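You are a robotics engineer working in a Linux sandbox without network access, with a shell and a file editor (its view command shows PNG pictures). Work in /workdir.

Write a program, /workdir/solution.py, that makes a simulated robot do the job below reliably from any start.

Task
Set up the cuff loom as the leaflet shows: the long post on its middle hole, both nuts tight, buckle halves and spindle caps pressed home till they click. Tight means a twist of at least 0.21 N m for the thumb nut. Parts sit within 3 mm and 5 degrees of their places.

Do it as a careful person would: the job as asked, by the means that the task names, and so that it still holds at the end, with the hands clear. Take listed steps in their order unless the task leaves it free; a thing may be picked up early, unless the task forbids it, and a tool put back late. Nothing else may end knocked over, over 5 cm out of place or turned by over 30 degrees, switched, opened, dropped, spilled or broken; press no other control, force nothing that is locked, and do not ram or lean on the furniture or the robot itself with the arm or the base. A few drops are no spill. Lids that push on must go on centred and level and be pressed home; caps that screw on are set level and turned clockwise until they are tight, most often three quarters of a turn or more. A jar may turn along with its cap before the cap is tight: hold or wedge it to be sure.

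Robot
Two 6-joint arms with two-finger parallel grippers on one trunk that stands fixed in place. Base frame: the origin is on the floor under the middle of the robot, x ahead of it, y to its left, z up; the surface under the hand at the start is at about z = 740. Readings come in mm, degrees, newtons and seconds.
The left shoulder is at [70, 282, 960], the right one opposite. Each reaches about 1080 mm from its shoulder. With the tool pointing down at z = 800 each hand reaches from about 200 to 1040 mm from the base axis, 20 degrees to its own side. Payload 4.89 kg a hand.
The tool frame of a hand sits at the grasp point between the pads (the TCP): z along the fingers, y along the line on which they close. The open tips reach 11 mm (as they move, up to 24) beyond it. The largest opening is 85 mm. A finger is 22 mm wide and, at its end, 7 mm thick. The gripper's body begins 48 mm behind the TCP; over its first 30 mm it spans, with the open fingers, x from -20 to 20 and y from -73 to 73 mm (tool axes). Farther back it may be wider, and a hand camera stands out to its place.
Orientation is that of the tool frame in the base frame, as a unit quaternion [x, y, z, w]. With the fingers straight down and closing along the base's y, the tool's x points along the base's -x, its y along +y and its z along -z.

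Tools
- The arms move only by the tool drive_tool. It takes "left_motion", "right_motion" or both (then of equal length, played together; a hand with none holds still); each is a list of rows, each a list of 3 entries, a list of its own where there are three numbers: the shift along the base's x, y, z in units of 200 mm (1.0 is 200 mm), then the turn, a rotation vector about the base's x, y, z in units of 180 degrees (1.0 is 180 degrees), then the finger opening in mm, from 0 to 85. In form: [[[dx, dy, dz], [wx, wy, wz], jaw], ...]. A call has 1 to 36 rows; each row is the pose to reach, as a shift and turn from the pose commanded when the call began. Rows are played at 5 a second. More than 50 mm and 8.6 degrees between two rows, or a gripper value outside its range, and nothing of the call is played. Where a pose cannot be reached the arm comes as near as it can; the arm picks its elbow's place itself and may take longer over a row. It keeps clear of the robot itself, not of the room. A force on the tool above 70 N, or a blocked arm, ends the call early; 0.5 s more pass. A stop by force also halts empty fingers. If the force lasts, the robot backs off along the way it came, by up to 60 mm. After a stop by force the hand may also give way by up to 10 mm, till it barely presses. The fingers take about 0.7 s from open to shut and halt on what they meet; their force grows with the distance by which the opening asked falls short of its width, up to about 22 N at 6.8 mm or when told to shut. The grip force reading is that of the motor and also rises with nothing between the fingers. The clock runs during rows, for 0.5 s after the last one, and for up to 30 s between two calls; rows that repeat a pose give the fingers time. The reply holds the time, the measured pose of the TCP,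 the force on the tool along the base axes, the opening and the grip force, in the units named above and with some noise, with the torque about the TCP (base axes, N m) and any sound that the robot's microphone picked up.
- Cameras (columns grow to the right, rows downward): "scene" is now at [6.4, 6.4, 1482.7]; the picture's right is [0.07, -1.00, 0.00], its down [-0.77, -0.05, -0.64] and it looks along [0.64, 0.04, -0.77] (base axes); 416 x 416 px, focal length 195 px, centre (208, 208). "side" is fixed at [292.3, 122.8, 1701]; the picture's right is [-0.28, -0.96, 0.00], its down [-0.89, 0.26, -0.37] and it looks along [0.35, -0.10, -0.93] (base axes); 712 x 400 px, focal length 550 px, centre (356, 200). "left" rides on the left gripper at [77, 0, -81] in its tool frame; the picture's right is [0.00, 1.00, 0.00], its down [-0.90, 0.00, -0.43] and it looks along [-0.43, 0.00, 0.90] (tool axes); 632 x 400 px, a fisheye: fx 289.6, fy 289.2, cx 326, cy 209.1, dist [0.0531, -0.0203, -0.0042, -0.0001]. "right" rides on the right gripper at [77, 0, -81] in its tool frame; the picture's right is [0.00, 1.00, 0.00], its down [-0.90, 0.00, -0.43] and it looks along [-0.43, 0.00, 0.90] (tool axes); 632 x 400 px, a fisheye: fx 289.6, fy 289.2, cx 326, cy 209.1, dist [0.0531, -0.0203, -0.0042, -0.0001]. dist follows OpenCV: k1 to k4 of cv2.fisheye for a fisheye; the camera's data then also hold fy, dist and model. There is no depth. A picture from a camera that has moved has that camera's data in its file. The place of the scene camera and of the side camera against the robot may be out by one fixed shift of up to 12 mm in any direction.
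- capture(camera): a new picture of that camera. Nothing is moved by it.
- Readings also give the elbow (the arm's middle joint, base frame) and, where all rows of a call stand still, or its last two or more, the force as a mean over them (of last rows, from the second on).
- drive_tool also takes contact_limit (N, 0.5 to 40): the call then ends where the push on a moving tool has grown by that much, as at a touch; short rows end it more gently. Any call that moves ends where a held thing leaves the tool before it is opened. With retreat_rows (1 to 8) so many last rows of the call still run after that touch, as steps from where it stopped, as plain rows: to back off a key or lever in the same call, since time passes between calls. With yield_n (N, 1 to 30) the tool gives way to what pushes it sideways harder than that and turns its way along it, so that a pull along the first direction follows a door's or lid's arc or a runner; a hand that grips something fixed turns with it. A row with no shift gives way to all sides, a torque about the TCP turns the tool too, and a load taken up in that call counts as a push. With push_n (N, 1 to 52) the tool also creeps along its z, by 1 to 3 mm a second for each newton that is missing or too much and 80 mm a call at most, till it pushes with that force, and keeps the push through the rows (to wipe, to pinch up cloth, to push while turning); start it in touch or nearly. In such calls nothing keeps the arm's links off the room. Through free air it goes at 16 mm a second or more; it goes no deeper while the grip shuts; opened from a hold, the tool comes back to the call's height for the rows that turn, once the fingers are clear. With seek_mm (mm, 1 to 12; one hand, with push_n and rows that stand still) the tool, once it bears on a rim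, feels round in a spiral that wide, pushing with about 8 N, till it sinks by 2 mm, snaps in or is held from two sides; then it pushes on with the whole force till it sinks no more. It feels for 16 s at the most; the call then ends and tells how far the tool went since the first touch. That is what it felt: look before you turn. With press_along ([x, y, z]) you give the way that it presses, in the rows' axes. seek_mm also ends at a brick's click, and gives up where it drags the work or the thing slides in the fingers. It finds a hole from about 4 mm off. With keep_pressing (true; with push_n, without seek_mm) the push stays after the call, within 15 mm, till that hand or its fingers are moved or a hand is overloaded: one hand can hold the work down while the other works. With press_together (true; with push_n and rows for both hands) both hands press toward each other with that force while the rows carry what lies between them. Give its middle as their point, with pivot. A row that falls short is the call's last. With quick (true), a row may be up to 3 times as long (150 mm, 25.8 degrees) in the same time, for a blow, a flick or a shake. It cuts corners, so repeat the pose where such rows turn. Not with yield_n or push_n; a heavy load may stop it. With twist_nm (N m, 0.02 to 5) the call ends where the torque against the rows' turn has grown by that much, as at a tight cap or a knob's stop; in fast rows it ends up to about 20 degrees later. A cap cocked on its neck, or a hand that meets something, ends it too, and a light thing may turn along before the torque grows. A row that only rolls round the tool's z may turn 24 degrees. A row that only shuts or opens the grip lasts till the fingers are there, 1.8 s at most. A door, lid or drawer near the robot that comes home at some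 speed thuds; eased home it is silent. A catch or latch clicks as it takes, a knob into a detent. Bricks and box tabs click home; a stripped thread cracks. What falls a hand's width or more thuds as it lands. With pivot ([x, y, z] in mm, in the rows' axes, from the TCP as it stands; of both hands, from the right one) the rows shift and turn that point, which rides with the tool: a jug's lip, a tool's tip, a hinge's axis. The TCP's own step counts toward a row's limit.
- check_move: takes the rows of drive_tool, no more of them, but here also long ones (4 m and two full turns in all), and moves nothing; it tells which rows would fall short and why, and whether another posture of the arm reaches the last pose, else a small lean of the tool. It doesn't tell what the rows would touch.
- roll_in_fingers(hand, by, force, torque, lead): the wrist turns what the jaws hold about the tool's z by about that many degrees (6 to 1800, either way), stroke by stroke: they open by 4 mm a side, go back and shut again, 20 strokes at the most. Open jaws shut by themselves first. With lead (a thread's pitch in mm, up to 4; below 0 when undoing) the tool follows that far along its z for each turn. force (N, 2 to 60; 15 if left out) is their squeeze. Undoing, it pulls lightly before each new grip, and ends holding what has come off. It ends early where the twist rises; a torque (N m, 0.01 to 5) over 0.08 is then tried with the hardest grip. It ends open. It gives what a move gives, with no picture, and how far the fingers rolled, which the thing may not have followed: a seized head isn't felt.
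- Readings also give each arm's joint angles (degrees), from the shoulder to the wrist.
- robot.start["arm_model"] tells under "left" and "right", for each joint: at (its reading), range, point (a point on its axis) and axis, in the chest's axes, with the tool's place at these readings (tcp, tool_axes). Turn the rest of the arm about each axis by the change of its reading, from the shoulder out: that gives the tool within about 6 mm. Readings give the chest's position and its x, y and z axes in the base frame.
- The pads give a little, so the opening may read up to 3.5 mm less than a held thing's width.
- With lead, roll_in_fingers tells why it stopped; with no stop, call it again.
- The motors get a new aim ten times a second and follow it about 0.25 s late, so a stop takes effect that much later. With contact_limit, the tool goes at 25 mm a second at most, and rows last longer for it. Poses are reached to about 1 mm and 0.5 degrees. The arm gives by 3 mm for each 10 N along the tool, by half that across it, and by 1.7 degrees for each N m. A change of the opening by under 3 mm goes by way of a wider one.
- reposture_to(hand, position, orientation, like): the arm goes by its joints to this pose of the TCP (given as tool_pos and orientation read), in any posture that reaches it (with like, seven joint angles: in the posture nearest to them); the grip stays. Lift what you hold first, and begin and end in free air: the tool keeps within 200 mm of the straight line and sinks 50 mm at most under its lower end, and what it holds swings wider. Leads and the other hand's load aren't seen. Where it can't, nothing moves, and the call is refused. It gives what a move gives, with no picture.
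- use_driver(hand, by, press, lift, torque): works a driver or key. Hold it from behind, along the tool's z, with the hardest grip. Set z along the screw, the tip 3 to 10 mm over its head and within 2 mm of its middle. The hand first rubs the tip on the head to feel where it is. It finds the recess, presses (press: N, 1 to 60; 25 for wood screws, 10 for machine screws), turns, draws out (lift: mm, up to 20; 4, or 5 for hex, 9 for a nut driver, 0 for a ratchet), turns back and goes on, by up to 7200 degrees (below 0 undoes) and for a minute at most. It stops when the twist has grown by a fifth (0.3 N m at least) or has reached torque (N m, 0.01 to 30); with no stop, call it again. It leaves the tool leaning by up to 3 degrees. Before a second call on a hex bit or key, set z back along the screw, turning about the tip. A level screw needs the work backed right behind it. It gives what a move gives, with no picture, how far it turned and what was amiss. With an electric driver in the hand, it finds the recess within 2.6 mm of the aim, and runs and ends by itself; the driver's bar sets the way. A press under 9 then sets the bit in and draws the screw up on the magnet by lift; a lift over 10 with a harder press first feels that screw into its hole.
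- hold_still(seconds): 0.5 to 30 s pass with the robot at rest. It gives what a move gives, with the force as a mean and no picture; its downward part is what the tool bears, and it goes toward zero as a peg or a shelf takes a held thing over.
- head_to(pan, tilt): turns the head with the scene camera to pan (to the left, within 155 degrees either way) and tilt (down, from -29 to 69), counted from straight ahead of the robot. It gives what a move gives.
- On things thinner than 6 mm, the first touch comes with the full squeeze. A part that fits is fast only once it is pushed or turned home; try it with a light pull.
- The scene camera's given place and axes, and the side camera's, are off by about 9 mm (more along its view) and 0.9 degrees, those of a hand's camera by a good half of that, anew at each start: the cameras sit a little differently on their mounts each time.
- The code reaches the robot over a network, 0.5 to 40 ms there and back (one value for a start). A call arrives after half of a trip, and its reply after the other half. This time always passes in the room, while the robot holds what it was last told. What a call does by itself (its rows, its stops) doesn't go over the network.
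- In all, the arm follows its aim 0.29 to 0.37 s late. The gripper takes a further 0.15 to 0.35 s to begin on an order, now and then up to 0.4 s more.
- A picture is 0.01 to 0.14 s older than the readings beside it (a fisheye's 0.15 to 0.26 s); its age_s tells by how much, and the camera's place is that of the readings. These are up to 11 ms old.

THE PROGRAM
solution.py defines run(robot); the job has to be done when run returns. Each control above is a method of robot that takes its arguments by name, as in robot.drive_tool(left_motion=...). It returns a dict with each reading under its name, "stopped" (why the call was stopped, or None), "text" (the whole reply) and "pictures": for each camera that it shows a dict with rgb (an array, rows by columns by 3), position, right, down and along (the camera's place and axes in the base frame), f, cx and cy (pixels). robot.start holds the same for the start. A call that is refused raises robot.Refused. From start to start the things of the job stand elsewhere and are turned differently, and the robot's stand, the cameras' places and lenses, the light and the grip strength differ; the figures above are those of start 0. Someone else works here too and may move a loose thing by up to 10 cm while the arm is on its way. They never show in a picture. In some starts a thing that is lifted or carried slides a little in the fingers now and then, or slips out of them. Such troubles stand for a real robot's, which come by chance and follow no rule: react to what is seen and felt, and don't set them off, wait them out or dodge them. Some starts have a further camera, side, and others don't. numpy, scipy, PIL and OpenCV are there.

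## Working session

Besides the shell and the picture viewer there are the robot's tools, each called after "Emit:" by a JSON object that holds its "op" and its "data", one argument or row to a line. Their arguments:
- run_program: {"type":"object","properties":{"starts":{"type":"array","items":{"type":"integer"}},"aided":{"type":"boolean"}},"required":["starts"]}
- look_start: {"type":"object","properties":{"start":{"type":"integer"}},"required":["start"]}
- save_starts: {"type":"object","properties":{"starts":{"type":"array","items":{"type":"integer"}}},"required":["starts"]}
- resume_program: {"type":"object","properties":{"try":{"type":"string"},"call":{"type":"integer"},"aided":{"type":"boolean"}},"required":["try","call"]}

Start 0 reads:
time_s: 0.0
left_tool_pos: [589.8, 324.7, 1033.1]
left_orientation: [0.0, 1.0, 0.0, 0.0]
left_force: [-1.0, -0.5, 0.7]
left_ft_torque: [-0.02, -0.01, 0.01]
left_width: 85.2
left_finger_force: 0.0
left_joint angles: [-4.2, 6.0, 0.0, 99.9, 105.9, 90.0, -4.2]
left_elbow: [103.8, 414.4, 1380.2]
right_tool_pos: [535.7, -261.7, 1027.0]
right_orientation: [0.0, 1.0, 0.0, 0.0]
right_force: [0.3, -0.6, -0.7]
right_ft_torque: [0.02, -0.01, -0.01]
right_width: 85.3
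right_finger_force: 0.1
right_joint angles: [2.9, 1.2, 0.0, 106.0, 107.2, 90.0, 2.9]
right_elbow: [69.2, -415.0, 1383.6]
chest position: [0.2, 0.1, 959.9]
chest axes: [[1.0, 0.0, 0.0], [0.0, 1.0, 0.0], [0.0, 0.0, 1.0]]
head pan, tilt: [4.0, 50.2]
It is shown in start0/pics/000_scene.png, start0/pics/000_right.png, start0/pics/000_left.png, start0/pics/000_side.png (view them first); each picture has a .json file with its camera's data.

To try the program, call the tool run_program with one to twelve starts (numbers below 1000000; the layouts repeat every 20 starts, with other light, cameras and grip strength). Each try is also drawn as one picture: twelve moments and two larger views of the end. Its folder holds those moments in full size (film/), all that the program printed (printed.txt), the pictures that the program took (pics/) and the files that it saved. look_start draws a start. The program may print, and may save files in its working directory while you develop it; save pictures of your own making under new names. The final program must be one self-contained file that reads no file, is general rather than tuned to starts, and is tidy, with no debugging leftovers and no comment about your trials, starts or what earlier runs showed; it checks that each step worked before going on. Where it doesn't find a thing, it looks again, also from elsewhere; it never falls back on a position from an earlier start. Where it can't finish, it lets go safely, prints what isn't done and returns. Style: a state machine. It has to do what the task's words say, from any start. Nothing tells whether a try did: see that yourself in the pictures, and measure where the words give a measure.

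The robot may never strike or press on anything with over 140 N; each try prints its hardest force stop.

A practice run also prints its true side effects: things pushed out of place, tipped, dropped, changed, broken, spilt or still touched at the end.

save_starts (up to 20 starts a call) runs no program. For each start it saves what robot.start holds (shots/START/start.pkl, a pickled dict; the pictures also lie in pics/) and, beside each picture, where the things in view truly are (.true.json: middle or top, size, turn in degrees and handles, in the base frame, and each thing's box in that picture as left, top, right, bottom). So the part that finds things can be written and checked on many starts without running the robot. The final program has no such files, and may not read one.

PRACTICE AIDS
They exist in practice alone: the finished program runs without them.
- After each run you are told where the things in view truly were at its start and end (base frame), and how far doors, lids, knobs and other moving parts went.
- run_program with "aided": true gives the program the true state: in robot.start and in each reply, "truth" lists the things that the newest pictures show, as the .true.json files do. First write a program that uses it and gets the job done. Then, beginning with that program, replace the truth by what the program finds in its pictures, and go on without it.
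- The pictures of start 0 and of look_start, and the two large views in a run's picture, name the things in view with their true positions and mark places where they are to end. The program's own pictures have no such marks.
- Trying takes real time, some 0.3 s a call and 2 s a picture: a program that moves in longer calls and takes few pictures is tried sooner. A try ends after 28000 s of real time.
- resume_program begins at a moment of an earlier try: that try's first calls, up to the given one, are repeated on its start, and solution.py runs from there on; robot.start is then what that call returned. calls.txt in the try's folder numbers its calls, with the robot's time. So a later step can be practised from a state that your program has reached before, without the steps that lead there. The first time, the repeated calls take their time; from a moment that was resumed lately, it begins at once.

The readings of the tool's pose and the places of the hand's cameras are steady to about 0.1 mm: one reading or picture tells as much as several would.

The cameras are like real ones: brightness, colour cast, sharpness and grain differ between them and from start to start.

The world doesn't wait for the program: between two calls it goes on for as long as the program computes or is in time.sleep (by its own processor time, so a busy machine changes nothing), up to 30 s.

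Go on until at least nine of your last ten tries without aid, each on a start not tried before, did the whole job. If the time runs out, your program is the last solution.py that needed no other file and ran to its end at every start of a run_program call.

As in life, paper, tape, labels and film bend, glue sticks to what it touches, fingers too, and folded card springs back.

```bash
cd /workdir; ls -laR . | head -50; nproc; free -g; python3 -V; pip list 2>/dev/null
```

```text
.:
total 16
drwxr-xr-x  4 agent agent 4096 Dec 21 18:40 .
drwxr-xr-x 22 root  root  4096 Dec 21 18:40 ..
drwxr-xr-x  2 agent agent 4096 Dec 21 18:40 pics
drwxr-xr-x  3 agent agent 4096 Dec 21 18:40 start0

./pics:
total 8
drwxr-xr-x 2 agent agent 4096 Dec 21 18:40 .
drwxr-xr-x 4 agent agent 4096 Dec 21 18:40 ..

./start0:
total 12
drwxr-xr-x 3 agent agent 4096 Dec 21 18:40 .
drwxr-xr-x 4 agent agent 4096 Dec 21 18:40 ..
drwxr-xr-x 2 agent agent 4096 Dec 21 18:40 pics

./start0/pics:
total 1396
drwxr-xr-x 2 agent agent   4096 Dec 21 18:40 .
drwxr-xr-x 3 agent agent   4096 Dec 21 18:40 ..
-rw-r--r-- 1 agent agent    272 Jan  1  1970 000_left.json
-rw-r--r-- 1 agent agent 365120 Jan  1  1970 000_left.png
-rw-r--r-- 1 agent agent    273 Jan  1  1970 000_right.json
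-rw-r--r-- 1 agent agent 343271 Jan  1  1970 000_right.png
-rw-r--r-- 1 agent agent    191 Jan  1  1970 000_scene.json
-rw-r--r-- 1 agent agent 246979 Jan  1  1970 000_scene.png
-rw-r--r-- 1 agent agent    195 Jan  1  1970 000_side.json
-rw-r--r-- 1 agent agent 441157 Jan  1  1970 000_side.png
2
               total        used        free      shared  buff/cache   available
Mem:               3           0           3           0           0           3
Swap:              0           0           0
Python 3.13.15
```

View /workdir/start0/pics/000_scene.png

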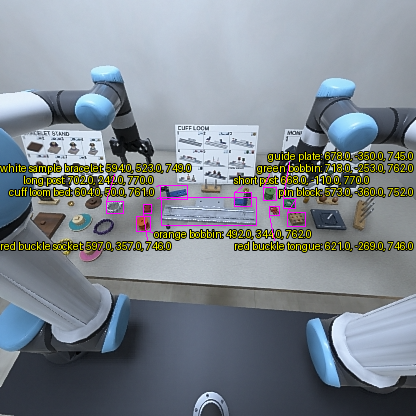

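View /workdir/start0/pics/000_right.png

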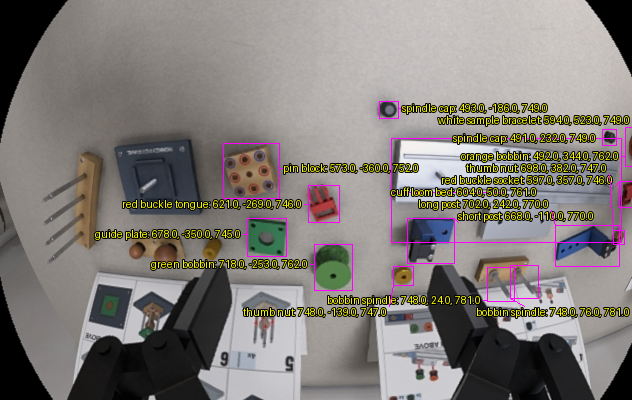

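View /workdir/start0/pics/000_left.png

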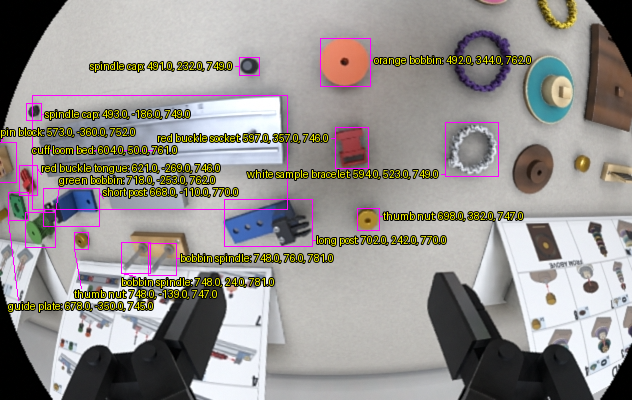

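View /workdir/start0/pics/000_side.png

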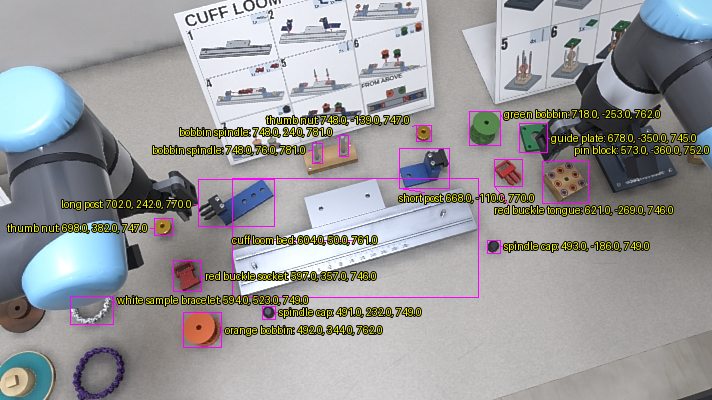

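Emit:
{"op": "save_starts", "data": {
  "starts": [0,1,2,3,4,5,6,7,8,9,10,11,12,13,14,15,16,17,18,19]
}}

```text
shots/0: start.pkl, pics/000_scene.true.json, pics/000_right.true.json, pics/000_left.true.json, pics/000_side.true.json
shots/1: start.pkl, pics/000_scene.true.json, pics/000_right.true.json, pics/000_left.true.json, pics/000_side.true.json
shots/2: start.pkl, pics/000_scene.true.json, pics/000_right.true.json, pics/000_left.true.json, pics/000_side.true.json
shots/3: start.pkl, pics/000_scene.true.json, pics/000_right.true.json, pics/000_left.true.json, pics/000_side.true.json
shots/4: start.pkl, pics/000_scene.true.json, pics/000_right.true.json, pics/000_left.true.json, pics/000_side.true.json
shots/5: start.pkl, pics/000_scene.true.json, pics/000_right.true.json, pics/000_left.true.json, pics/000_side.true.json
shots/6: start.pkl, pics/000_scene.true.json, pics/000_right.true.json, pics/000_left.true.json, pics/000_side.true.json
shots/7: start.pkl, pics/000_scene.true.json, pics/000_right.true.json, pics/000_left.true.json, pics/000_side.true.json
shots/8: start.pkl, pics/000_scene.true.json, pics/000_right.true.json, pics/000_left.true.json, pics/000_side.true.json
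shots/9: start.pkl, pics/000_scene.true.json, pics/000_right.true.json, pics/000_left.true.json, pics/000_side.true.json
shots/10: start.pkl, pics/000_scene.true.json, pics/000_right.true.json, pics/000_left.true.json, pics/000_side.true.json
shots/11: start.pkl, pics/000_scene.true.json, pics/000_right.true.json, pics/000_left.true.json, pics/000_side.true.json
shots/12: start.pkl, pics/000_scene.true.json, pics/000_right.true.json, pics/000_left.true.json, pics/000_side.true.json
shots/13: start.pkl, pics/000_scene.true.json, pics/000_right.true.json, pics/000_left.true.json, pics/000_side.true.json
shots/14: start.pkl, pics/000_scene.true.json, pics/000_right.true.json, pics/000_left.true.json, pics/000_side.true.json
shots/15: start.pkl, pics/000_scene.true.json, pics/000_right.true.json, pics/000_left.true.json, pics/000_side.true.json
shots/16: start.pkl, pics/000_scene.true.json, pics/000_right.true.json, pics/000_left.true.json, pics/000_side.true.json
shots/17: start.pkl, pics/000_scene.true.json, pics/000_right.true.json, pics/000_left.true.json, pics/000_side.true.json
shots/18: start.pkl, pics/000_scene.true.json, pics/000_right.true.json, pics/000_left.true.json, pics/000_side.true.json
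shots/19: start.pkl, pics/000_scene.true.json, pics/000_right.true.json, pics/000_left.true.json, pics/000_side.true.json
```

```bash
cd /workdir; ls -R shots/0; for f in shots/0/pics/*.true.json; do echo $f; python3 -c "
import json,sys
d=json.load(open('$f'))
if isinstance(d,list):
  for x in d: print(x)
else: print(d)
"; done; python3 -c "
import pickle
s=pickle.load(open('shots/0/start.pkl','rb'))
for k,v in s.items():
  if k=='pictures':
    for c,p in v.items(): print(c,{a:(b.shape if hasattr(b,'shape') else b) for a,b in p.items()})
  else: print(k,':',v)
"
```

```text
shots/0:
pics
start.pkl

shots/0/pics:
000_left.json
000_left.png
000_left.true.json
000_right.json
000_right.png
000_right.true.json
000_scene.json
000_scene.png
000_scene.true.json
000_side.json
000_side.png
000_side.true.json
shots/0/pics/000_left.true.json
{'time_s': 0.0, 'things': [{'name': 'cuff loom bed', 'centre': [604.0, 50.0, 761.0], 'size': [440.0, 148.0, 42.0], 'yaw': -90.0, 'tilt': 0, 'foot_top_z': [740.0, 782.0], 'box': [32, 95, 287, 209]}, {'name': 'short post', 'centre': [668.0, -110.0, 770.0], 'size': [61.0, 40.0, 79.0], 'yaw': 88.0, 'tilt': 90, 'foot_top_z': [740.0, 801.0], 'box': [43, 188, 99, 226]}, {'name': 'long post', 'centre': [702.0, 242.0, 770.0], 'size': [61.0, 40.0, 131.0], 'yaw': -71.0, 'tilt': 90, 'foot_top_z': [740.0, 801.0], 'box': [224, 199, 312, 246]}, {'name': 'bobbin spindle', 'centre': [748.0, 76.0, 781.0], 'size': [18.0, 18.0, 75.0], 'yaw': 90.0, 'tilt': 0, 'foot_top_z': [744.0, 819.0], 'box': [148, 243, 176, 275]}, {'name': 'orange bobbin', 'centre': [492.0, 344.0, 762.0], 'size': [52.0, 52.0, 44.0], 'yaw': 26.0, 'tilt': 0, 'foot_top_z': [740.0, 784.0], 'box': [320, 38, 370, 86]}, {'name': 'bobbin spindle', 'centre': [748.0, 24.0, 781.0], 'size': [18.0, 18.0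, 75.0], 'yaw': 90.0, 'tilt': 0, 'foot_top_z': [744.0, 819.0], 'box': [121, 242, 150, 273]}, {'name': 'green bobbin', 'centre': [718.0, -253.0, 762.0], 'size': [52.0, 52.0, 44.0], 'yaw': 0.0, 'tilt': 0, 'foot_top_z': [740.0, 784.0], 'box': [25, 212, 55, 247]}, {'name': 'red buckle tongue', 'centre': [621.0, -269.0, 746.0], 'size': [13.0, 34.0, 50.0], 'yaw': 20.0, 'tilt': 90, 'foot_top_z': [740.0, 753.0], 'box': [19, 165, 37, 195]}, {'name': 'red buckle socket', 'centre': [597.0, 357.0, 746.0], 'size': [13.0, 34.0, 46.0], 'yaw': -169.0, 'tilt': 90, 'foot_top_z': [740.0, 753.0], 'box': [335, 127, 368, 168]}, {'name': 'thumb nut', 'centre': [698.0, 382.0, 747.0], 'size': [30.0, 30.0, 15.0], 'yaw': 90.0, 'tilt': 0, 'foot_top_z': [740.0, 755.0], 'box': [357, 208, 379, 230]}, {'name': 'thumb nut', 'centre': [748.0, -139.0, 747.0], 'size': [30.0, 30.0, 15.0], 'yaw': 80.0, 'tilt': 0, 'foot_top_z': [740.0, 755.0], 'box': [74, 232, 88, 249]}, {'name': 'spindle cap', 'centre': [491.0, 232.0, 749.0], 'size': [20.0, 20.0, 18.0], 'yaw': -36.0, 'tilt': 0, 'foot_top_z': [740.0, 758.0], 'box': [239, 57, 259, 75]}, {'name': 'spindle cap', 'centre': [493.0, -186.0, 749.0], 'size': [20.0, 20.0, 18.0], 'yaw': -54.0, 'tilt': 0, 'foot_top_z': [740.0, 758.0], 'box': [26, 103, 41, 120]}, {'name': 'pin block', 'centre': [573.0, -360.0, 752.0], 'size': [56.0, 56.0, 25.0], 'yaw': -78.0, 'tilt': 0, 'foot_top_z': [740.0, 765.0], 'box': [-10, 142, 16, 182]}, {'name': 'guide plate', 'centre': [678.0, -350.0, 745.0], 'size': [54.0, 54.0, 10.0], 'yaw': -98.0, 'tilt': 0, 'foot_top_z': [740.0, 750.0], 'box': [8, 192, 28, 220]}, {'name': 'white sample bracelet', 'centre': [594.0, 523.0, 749.0], 'size': [79.0, 72.0, 22.0], 'yaw': -58.0, 'tilt': 0, 'foot_top_z': [738.0, 760.0], 'box': [445, 122, 498, 176]}]}
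shots/0/pics/000_right.true.json
{'time_s': 0.0, 'things': [{'name': 'cuff loom bed', 'centre': [604.0, 50.0, 761.0], 'size': [440.0, 148.0, 42.0], 'yaw': -90.0, 'tilt': 0, 'foot_top_z': [740.0, 782.0], 'box': [391, 138, 621, 242]}, {'name': 'short post', 'centre': [668.0, -110.0, 770.0], 'size': [61.0, 40.0, 79.0], 'yaw': 88.0, 'tilt': 90, 'foot_top_z': [740.0, 801.0], 'box': [407, 218, 454, 263]}, {'name': 'long post', 'centre': [702.0, 242.0, 770.0], 'size': [61.0, 40.0, 131.0], 'yaw': -71.0, 'tilt': 90, 'foot_top_z': [740.0, 801.0], 'box': [555, 225, 619, 266]}, {'name': 'bobbin spindle', 'centre': [748.0, 76.0, 781.0], 'size': [18.0, 18.0, 75.0], 'yaw': 90.0, 'tilt': 0, 'foot_top_z': [744.0, 819.0], 'box': [510, 265, 538, 298]}, {'name': 'orange bobbin', 'centre': [492.0, 344.0, 762.0], 'size': [52.0, 52.0, 44.0], 'yaw': 26.0, 'tilt': 0, 'foot_top_z': [740.0, 784.0], 'box': [625, 127, 658, 166]}, {'name': 'bobbin spindle', 'centre': [748.0, 24.0, 781.0], 'size': [18.0, 18.0, 75.0], 'yaw': 90.0, 'tilt': 0, 'foot_top_z': [744.0, 819.0], 'box': [487, 267, 514, 301]}, {'name': 'green bobbin', 'centre': [718.0, -253.0, 762.0], 'size': [52.0, 52.0, 44.0], 'yaw': 0.0, 'tilt': 0, 'foot_top_z': [740.0, 784.0], 'box': [314, 244, 352, 290]}, {'name': 'red buckle tongue', 'centre': [621.0, -269.0, 746.0], 'size': [13.0, 34.0, 50.0], 'yaw': 20.0, 'tilt': 90, 'foot_top_z': [740.0, 753.0], 'box': [308, 185, 339, 222]}, {'name': 'red buckle socket', 'centre': [597.0, 357.0, 746.0], 'size': [13.0, 34.0, 46.0], 'yaw': -169.0, 'tilt': 90, 'foot_top_z': [740.0, 753.0], 'box': [619, 181, 636, 207]}, {'name': 'thumb nut', 'centre': [698.0, 382.0, 747.0], 'size': [30.0, 30.0, 15.0], 'yaw': 90.0, 'tilt': 0, 'foot_top_z': [740.0, 755.0], 'box': [613, 230, 624, 244]}, {'name': 'thumb nut', 'centre':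 [748.0, -139.0, 747.0], 'size': [30.0, 30.0, 15.0], 'yaw': 80.0, 'tilt': 0, 'foot_top_z': [740.0, 755.0], 'box': [393, 266, 413, 285]}, {'name': 'spindle cap', 'centre': [491.0, 232.0, 749.0], 'size': [20.0, 20.0, 18.0], 'yaw': -36.0, 'tilt': 0, 'foot_top_z': [740.0, 758.0], 'box': [602, 129, 616, 145]}, {'name': 'spindle cap', 'centre': [493.0, -186.0, 749.0], 'size': [20.0, 20.0, 18.0], 'yaw': -54.0, 'tilt': 0, 'foot_top_z': [740.0, 758.0], 'box': [379, 101, 398, 118]}, {'name': 'pin block', 'centre': [573.0, -360.0, 752.0], 'size': [56.0, 56.0, 25.0], 'yaw': -78.0, 'tilt': 0, 'foot_top_z': [740.0, 765.0], 'box': [223, 143, 279, 198]}, {'name': 'guide plate', 'centre': [678.0, -350.0, 745.0], 'size': [54.0, 54.0, 10.0], 'yaw': -98.0, 'tilt': 0, 'foot_top_z': [740.0, 750.0], 'box': [247, 218, 286, 256]}, {'name': 'white sample bracelet', 'centre': [594.0, 523.0, 749.0], 'size': [79.0, 72.0, 22.0], 'yaw': -58.0, 'tilt': 0, 'foot_top_z': [738.0, 760.0], 'box': [648, 179, 663, 209]}]}
shots/0/pics/000_scene.true.json
{'time_s': 0.0, 'things': [{'name': 'cuff loom bed', 'centre': [604.0, 50.0, 761.0], 'size': [440.0, 148.0, 42.0], 'yaw': -90.0, 'tilt': 0, 'foot_top_z': [740.0, 782.0], 'box': [161, 197, 256, 225]}, {'name': 'short post', 'centre': [668.0, -110.0, 770.0], 'size': [61.0, 40.0, 79.0], 'yaw': 88.0, 'tilt': 90, 'foot_top_z': [740.0, 801.0], 'box': [234, 192, 251, 206]}, {'name': 'long post', 'centre': [702.0, 242.0, 770.0], 'size': [61.0, 40.0, 131.0], 'yaw': -71.0, 'tilt': 90, 'foot_top_z': [740.0, 801.0], 'box': [160, 185, 187, 199]}, {'name': 'bobbin spindle', 'centre': [748.0, 76.0, 781.0], 'size': [18.0, 18.0, 75.0], 'yaw': 90.0, 'tilt': 0, 'foot_top_z': [744.0, 819.0]}, {'name': 'orange bobbin', 'centre': [492.0, 344.0, 762.0], 'size': [52.0, 52.0, 44.0],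 'yaw': 26.0, 'tilt': 0, 'foot_top_z': [740.0, 784.0], 'box': [136, 216, 150, 231]}, {'name': 'bobbin spindle', 'centre': [748.0, 24.0, 781.0], 'size': [18.0, 18.0, 75.0], 'yaw': 90.0, 'tilt': 0, 'foot_top_z': [744.0, 819.0]}, {'name': 'green bobbin', 'centre': [718.0, -253.0, 762.0], 'size': [52.0, 52.0, 44.0], 'yaw': 0.0, 'tilt': 0, 'foot_top_z': [740.0, 784.0], 'box': [263, 187, 276, 200]}, {'name': 'red buckle tongue', 'centre': [621.0, -269.0, 746.0], 'size': [13.0, 34.0, 50.0], 'yaw': 20.0, 'tilt': 90, 'foot_top_z': [740.0, 753.0], 'box': [269, 206, 279, 215]}, {'name': 'red buckle socket', 'centre': [597.0, 357.0, 746.0], 'size': [13.0, 34.0, 46.0], 'yaw': -169.0, 'tilt': 90, 'foot_top_z': [740.0, 753.0], 'box': [143, 204, 151, 213]}, {'name': 'thumb nut', 'centre': [698.0, 382.0, 747.0], 'size': [30.0, 30.0, 15.0], 'yaw': 90.0, 'tilt': 0, 'foot_top_z': [740.0, 755.0]}, {'name': 'thumb nut', 'centre': [748.0, -139.0, 747.0], 'size': [30.0, 30.0, 15.0], 'yaw': 80.0, 'tilt': 0, 'foot_top_z': [740.0, 755.0]}, {'name': 'spindle cap', 'centre': [491.0, 232.0, 749.0], 'size': [20.0, 20.0, 18.0], 'yaw': -36.0, 'tilt': 0, 'foot_top_z': [740.0, 758.0]}, {'name': 'spindle cap', 'centre': [493.0, -186.0, 749.0], 'size': [20.0, 20.0, 18.0], 'yaw': -54.0, 'tilt': 0, 'foot_top_z': [740.0, 758.0]}, {'name': 'pin block', 'centre': [573.0, -360.0, 752.0], 'size': [56.0, 56.0, 25.0], 'yaw': -78.0, 'tilt': 0, 'foot_top_z': [740.0, 765.0], 'box': [287, 212, 305, 226]}, {'name': 'guide plate', 'centre': [678.0, -350.0, 745.0], 'size': [54.0, 54.0, 10.0], 'yaw': -98.0, 'tilt': 0, 'foot_top_z': [740.0, 750.0], 'box': [283, 198, 295, 208]}, {'name': 'white sample bracelet', 'centre': [594.0, 523.0, 749.0], 'size': [79.0, 72.0, 22.0], 'yaw': -58.0, 'tilt': 0, 'foot_top_z': [738.0, 760.0],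 'box': [106, 201, 123, 213]}]}
shots/0/pics/000_side.true.json
{'time_s': 0.0, 'things': [{'name': 'cuff loom bed', 'centre': [604.0, 50.0, 761.0], 'size': [440.0, 148.0, 42.0], 'yaw': -90.0, 'tilt': 0, 'foot_top_z': [740.0, 782.0], 'box': [232, 178, 478, 297]}, {'name': 'short post', 'centre': [668.0, -110.0, 770.0], 'size': [61.0, 40.0, 79.0], 'yaw': 88.0, 'tilt': 90, 'foot_top_z': [740.0, 801.0], 'box': [399, 148, 449, 188]}, {'name': 'long post', 'centre': [702.0, 242.0, 770.0], 'size': [61.0, 40.0, 131.0], 'yaw': -71.0, 'tilt': 90, 'foot_top_z': [740.0, 801.0], 'box': [198, 179, 274, 226]}, {'name': 'bobbin spindle', 'centre': [748.0, 76.0, 781.0], 'size': [18.0, 18.0, 75.0], 'yaw': 90.0, 'tilt': 0, 'foot_top_z': [744.0, 819.0], 'box': [312, 143, 322, 163]}, {'name': 'orange bobbin', 'centre': [492.0, 344.0, 762.0], 'size': [52.0, 52.0, 44.0], 'yaw': 26.0, 'tilt': 0, 'foot_top_z': [740.0, 784.0], 'box': [183, 312, 221, 347]}, {'name': 'bobbin spindle', 'centre': [748.0, 24.0, 781.0], 'size': [18.0, 18.0, 75.0], 'yaw': 90.0, 'tilt': 0, 'foot_top_z': [744.0, 819.0], 'box': [339, 135, 348, 156]}, {'name': 'green bobbin', 'centre': [718.0, -253.0, 762.0], 'size': [52.0, 52.0, 44.0], 'yaw': 0.0, 'tilt': 0, 'foot_top_z': [740.0, 784.0], 'box': [469, 111, 500, 145]}, {'name': 'red buckle tongue', 'centre': [621.0, -269.0, 746.0], 'size': [13.0, 34.0, 50.0], 'yaw': 20.0, 'tilt': 90, 'foot_top_z': [740.0, 753.0], 'box': [494, 159, 522, 186]}, {'name': 'red buckle socket', 'centre': [597.0, 357.0, 746.0], 'size': [13.0, 34.0, 46.0], 'yaw': -169.0, 'tilt': 90, 'foot_top_z': [740.0, 753.0], 'box': [173, 260, 201, 291]}, {'name': 'thumb nut', 'centre': [698.0, 382.0, 747.0], 'size': [30.0, 30.0, 15.0], 'yaw': 90.0, 'tilt': 0, 'foot_top_z': [740.0, 755.0], 'box': [154, 218, 172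, 235]}, {'name': 'thumb nut', 'centre': [748.0, -139.0, 747.0], 'size': [30.0, 30.0, 15.0], 'yaw': 80.0, 'tilt': 0, 'foot_top_z': [740.0, 755.0], 'box': [416, 125, 431, 141]}, {'name': 'spindle cap', 'centre': [491.0, 232.0, 749.0], 'size': [20.0, 20.0, 18.0], 'yaw': -36.0, 'tilt': 0, 'foot_top_z': [740.0, 758.0], 'box': [262, 306, 275, 319]}, {'name': 'spindle cap', 'centre': [493.0, -186.0, 749.0], 'size': [20.0, 20.0, 18.0], 'yaw': -54.0, 'tilt': 0, 'foot_top_z': [740.0, 758.0], 'box': [487, 240, 500, 253]}, {'name': 'pin block', 'centre': [573.0, -360.0, 752.0], 'size': [56.0, 56.0, 25.0], 'yaw': -78.0, 'tilt': 0, 'foot_top_z': [740.0, 765.0], 'box': [542, 161, 588, 203]}, {'name': 'guide plate', 'centre': [678.0, -350.0, 745.0], 'size': [54.0, 54.0, 10.0], 'yaw': -98.0, 'tilt': 0, 'foot_top_z': [740.0, 750.0], 'box': [519, 123, 547, 152]}, {'name': 'white sample bracelet', 'centre': [594.0, 523.0, 749.0], 'size': [79.0, 72.0, 22.0], 'yaw': -58.0, 'tilt': 0, 'foot_top_z': [738.0, 760.0], 'box': [70, 296, 113, 324]}]}
stopped : None
text : time_s: 0.0
left_tool_pos: [589.8, 324.7, 1033.1]
left_orientation: [0.0, 1.0, 0.0, 0.0]
left_force: [-1.0, -0.5, 0.7]
left_ft_torque: [-0.02, -0.01, 0.01]
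left_width: 85.2
left_finger_force: 0.0
left_joint angles: [-4.2, 6.0, 0.0, 99.9, 105.9, 90.0, -4.2]
left_elbow: [103.8, 414.4, 1380.2]
right_tool_pos: [535.7, -261.7, 1027.0]
right_orientation: [0.0, 1.0, 0.0, 0.0]
right_force: [0.3, -0.6, -0.7]
right_ft_torque: [0.02, -0.01, -0.01]
right_width: 85.3
right_finger_force: 0.1
right_joint angles: [2.9, 1.2, 0.0, 106.0, 107.2, 90.0, 2.9]
right_elbow: [69.2, -415.0, 1383.6]
chest position: [0.2, 0.1, 959.9]
chest axes: [[1.0, 0.0, 0.0], [0.0, 1.0, 0.0], [0.0, 0.0, 1.0]]
head pan, tilt: [4.0, 50.2]
time_s : 0.0
left_tool_pos : [589.8, 324.7, 1033.1]
left_orientation : [0.0, 1.0, 0.0, 0.0]
left_force : [-1.0, -0.5, 0.7]
left_ft_torque : [-0.02, -0.01, 0.01]
left_width : 85.2
left_finger_force : 0.0
left_joint angles : [-4.2, 6.0, 0.0, 99.9, 105.9, 90.0, -4.2]
left_elbow : [103.8, 414.4, 1380.2]
right_tool_pos : [535.7, -261.7, 1027.0]
right_orientation : [0.0, 1.0, 0.0, 0.0]
right_force : [0.3, -0.6, -0.7]
right_ft_torque : [0.02, -0.01, -0.01]
right_width : 85.3
right_finger_force : 0.1
right_joint angles : [2.9, 1.2, 0.0, 106.0, 107.2, 90.0, 2.9]
right_elbow : [69.2, -415.0, 1383.6]
chest position : [0.2, 0.1, 959.9]
chest axes : [[1.0, 0.0, 0.0], [0.0, 1.0, 0.0], [0.0, 0.0, 1.0]]
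head pan, tilt : [4.0, 50.2]
scene {'position': (3,), 'right': (3,), 'down': (3,), 'along': (3,), 'f': 194.9, 'cx': 208.0, 'cy': 208.0, 'age_s': 0.027, 'rgb': (416, 416, 3)}
right {'position': (3,), 'right': (3,), 'down': (3,), 'along': (3,), 'f': 289.6, 'cx': 326.0, 'cy': 209.1, 'fy': 289.2, 'dist': (4,), 'model': 'fisheye', 'age_s': 0.19, 'rgb': (400, 632, 3)}
left {'position': (3,), 'right': (3,), 'down': (3,), 'along': (3,), 'f': 289.6, 'cx': 326.0, 'cy': 209.1, 'fy': 289.2, 'dist': (4,), 'model': 'fisheye', 'age_s': 0.189, 'rgb': (400, 632, 3)}
side {'position': (3,), 'right': (3,), 'down': (3,), 'along': (3,), 'f': 549.5, 'cx': 356.0, 'cy': 200.0, 'age_s': 0.039, 'rgb': (400, 712, 3)}
arm_model : {'left': {'at': [-4.21, 5.98, 0.0, 99.95, 105.94, 89.98, -4.19], 'range': [[-170.0, 170.0], [-95.0, 112.0], [0.0, 0.0], [2.0, 164.0], [-66.0, 273.0], [-170.0, 170.0], [-175.0, 175.0]], 'point': [[60.0, 420.0, 0.0], [70.1, 282.4, 0.0], [70.1, 282.4, 0.0], [104.7, 416.3, 422.7], [480.6, 443.9, 315.1], [489.9, 317.3, 315.1], [589.7, 324.6, 215.1]], 'axis': [[0.0, 0.0, -1.0], [-0.0734, 0.9973, 0.0], [0.0, 0.0, 0.0], [-0.0734, 0.9973, 0.0], [0.0734, -0.9973, 0.0], [0.9973, 0.0734, 0.0002], [-0.0003, 0.0004, 1.0]], 'slides': [False, False, False, False, False, False, False], 'tcp': [589.7, 324.5, 73.1], 'tool_axes': [[-1.0, -0.0002, -0.0003], [-0.0002, 1.0, -0.0004], [0.0003, -0.0004, -1.0]]}, 'right': {'at': [2.9, 1.16, 0.0, 106.05, 107.21, 90.0, 2.89], 'range': [[-170.0, 170.0], [-95.0, 112.0], [0.0, 0.0], [2.0, 164.0], [-66.0, 273.0], [-170.0, 170.0], [-175.0, 175.0]], 'point': [[60.0, -420.0, 0.0], [53.0, -282.2, 0.0], [53.0, -282.2, 0.0], [68.2, -412.6, 424.9], [442.2, -393.7, 309.0], [435.8, -266.8, 309.0], [535.7, -261.8, 209.0]], 'axis': [[0.0, 0.0, 1.0], [-0.0505, 0.9987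, 0.0], [0.0, 0.0, 0.0], [-0.0505, 0.9987, 0.0], [0.0505, -0.9987, 0.0], [-0.9987, -0.0505, -0.0001], [0.0001, 0.0, -1.0]], 'slides': [False, False, False, False, False, False, False], 'tcp': [535.7, -261.8, 66.9], 'tool_axes': [[-1.0, -0.0001, -0.0001], [-0.0001, 1.0, 0.0], [0.0001, 0.0, -1.0]]}}
```

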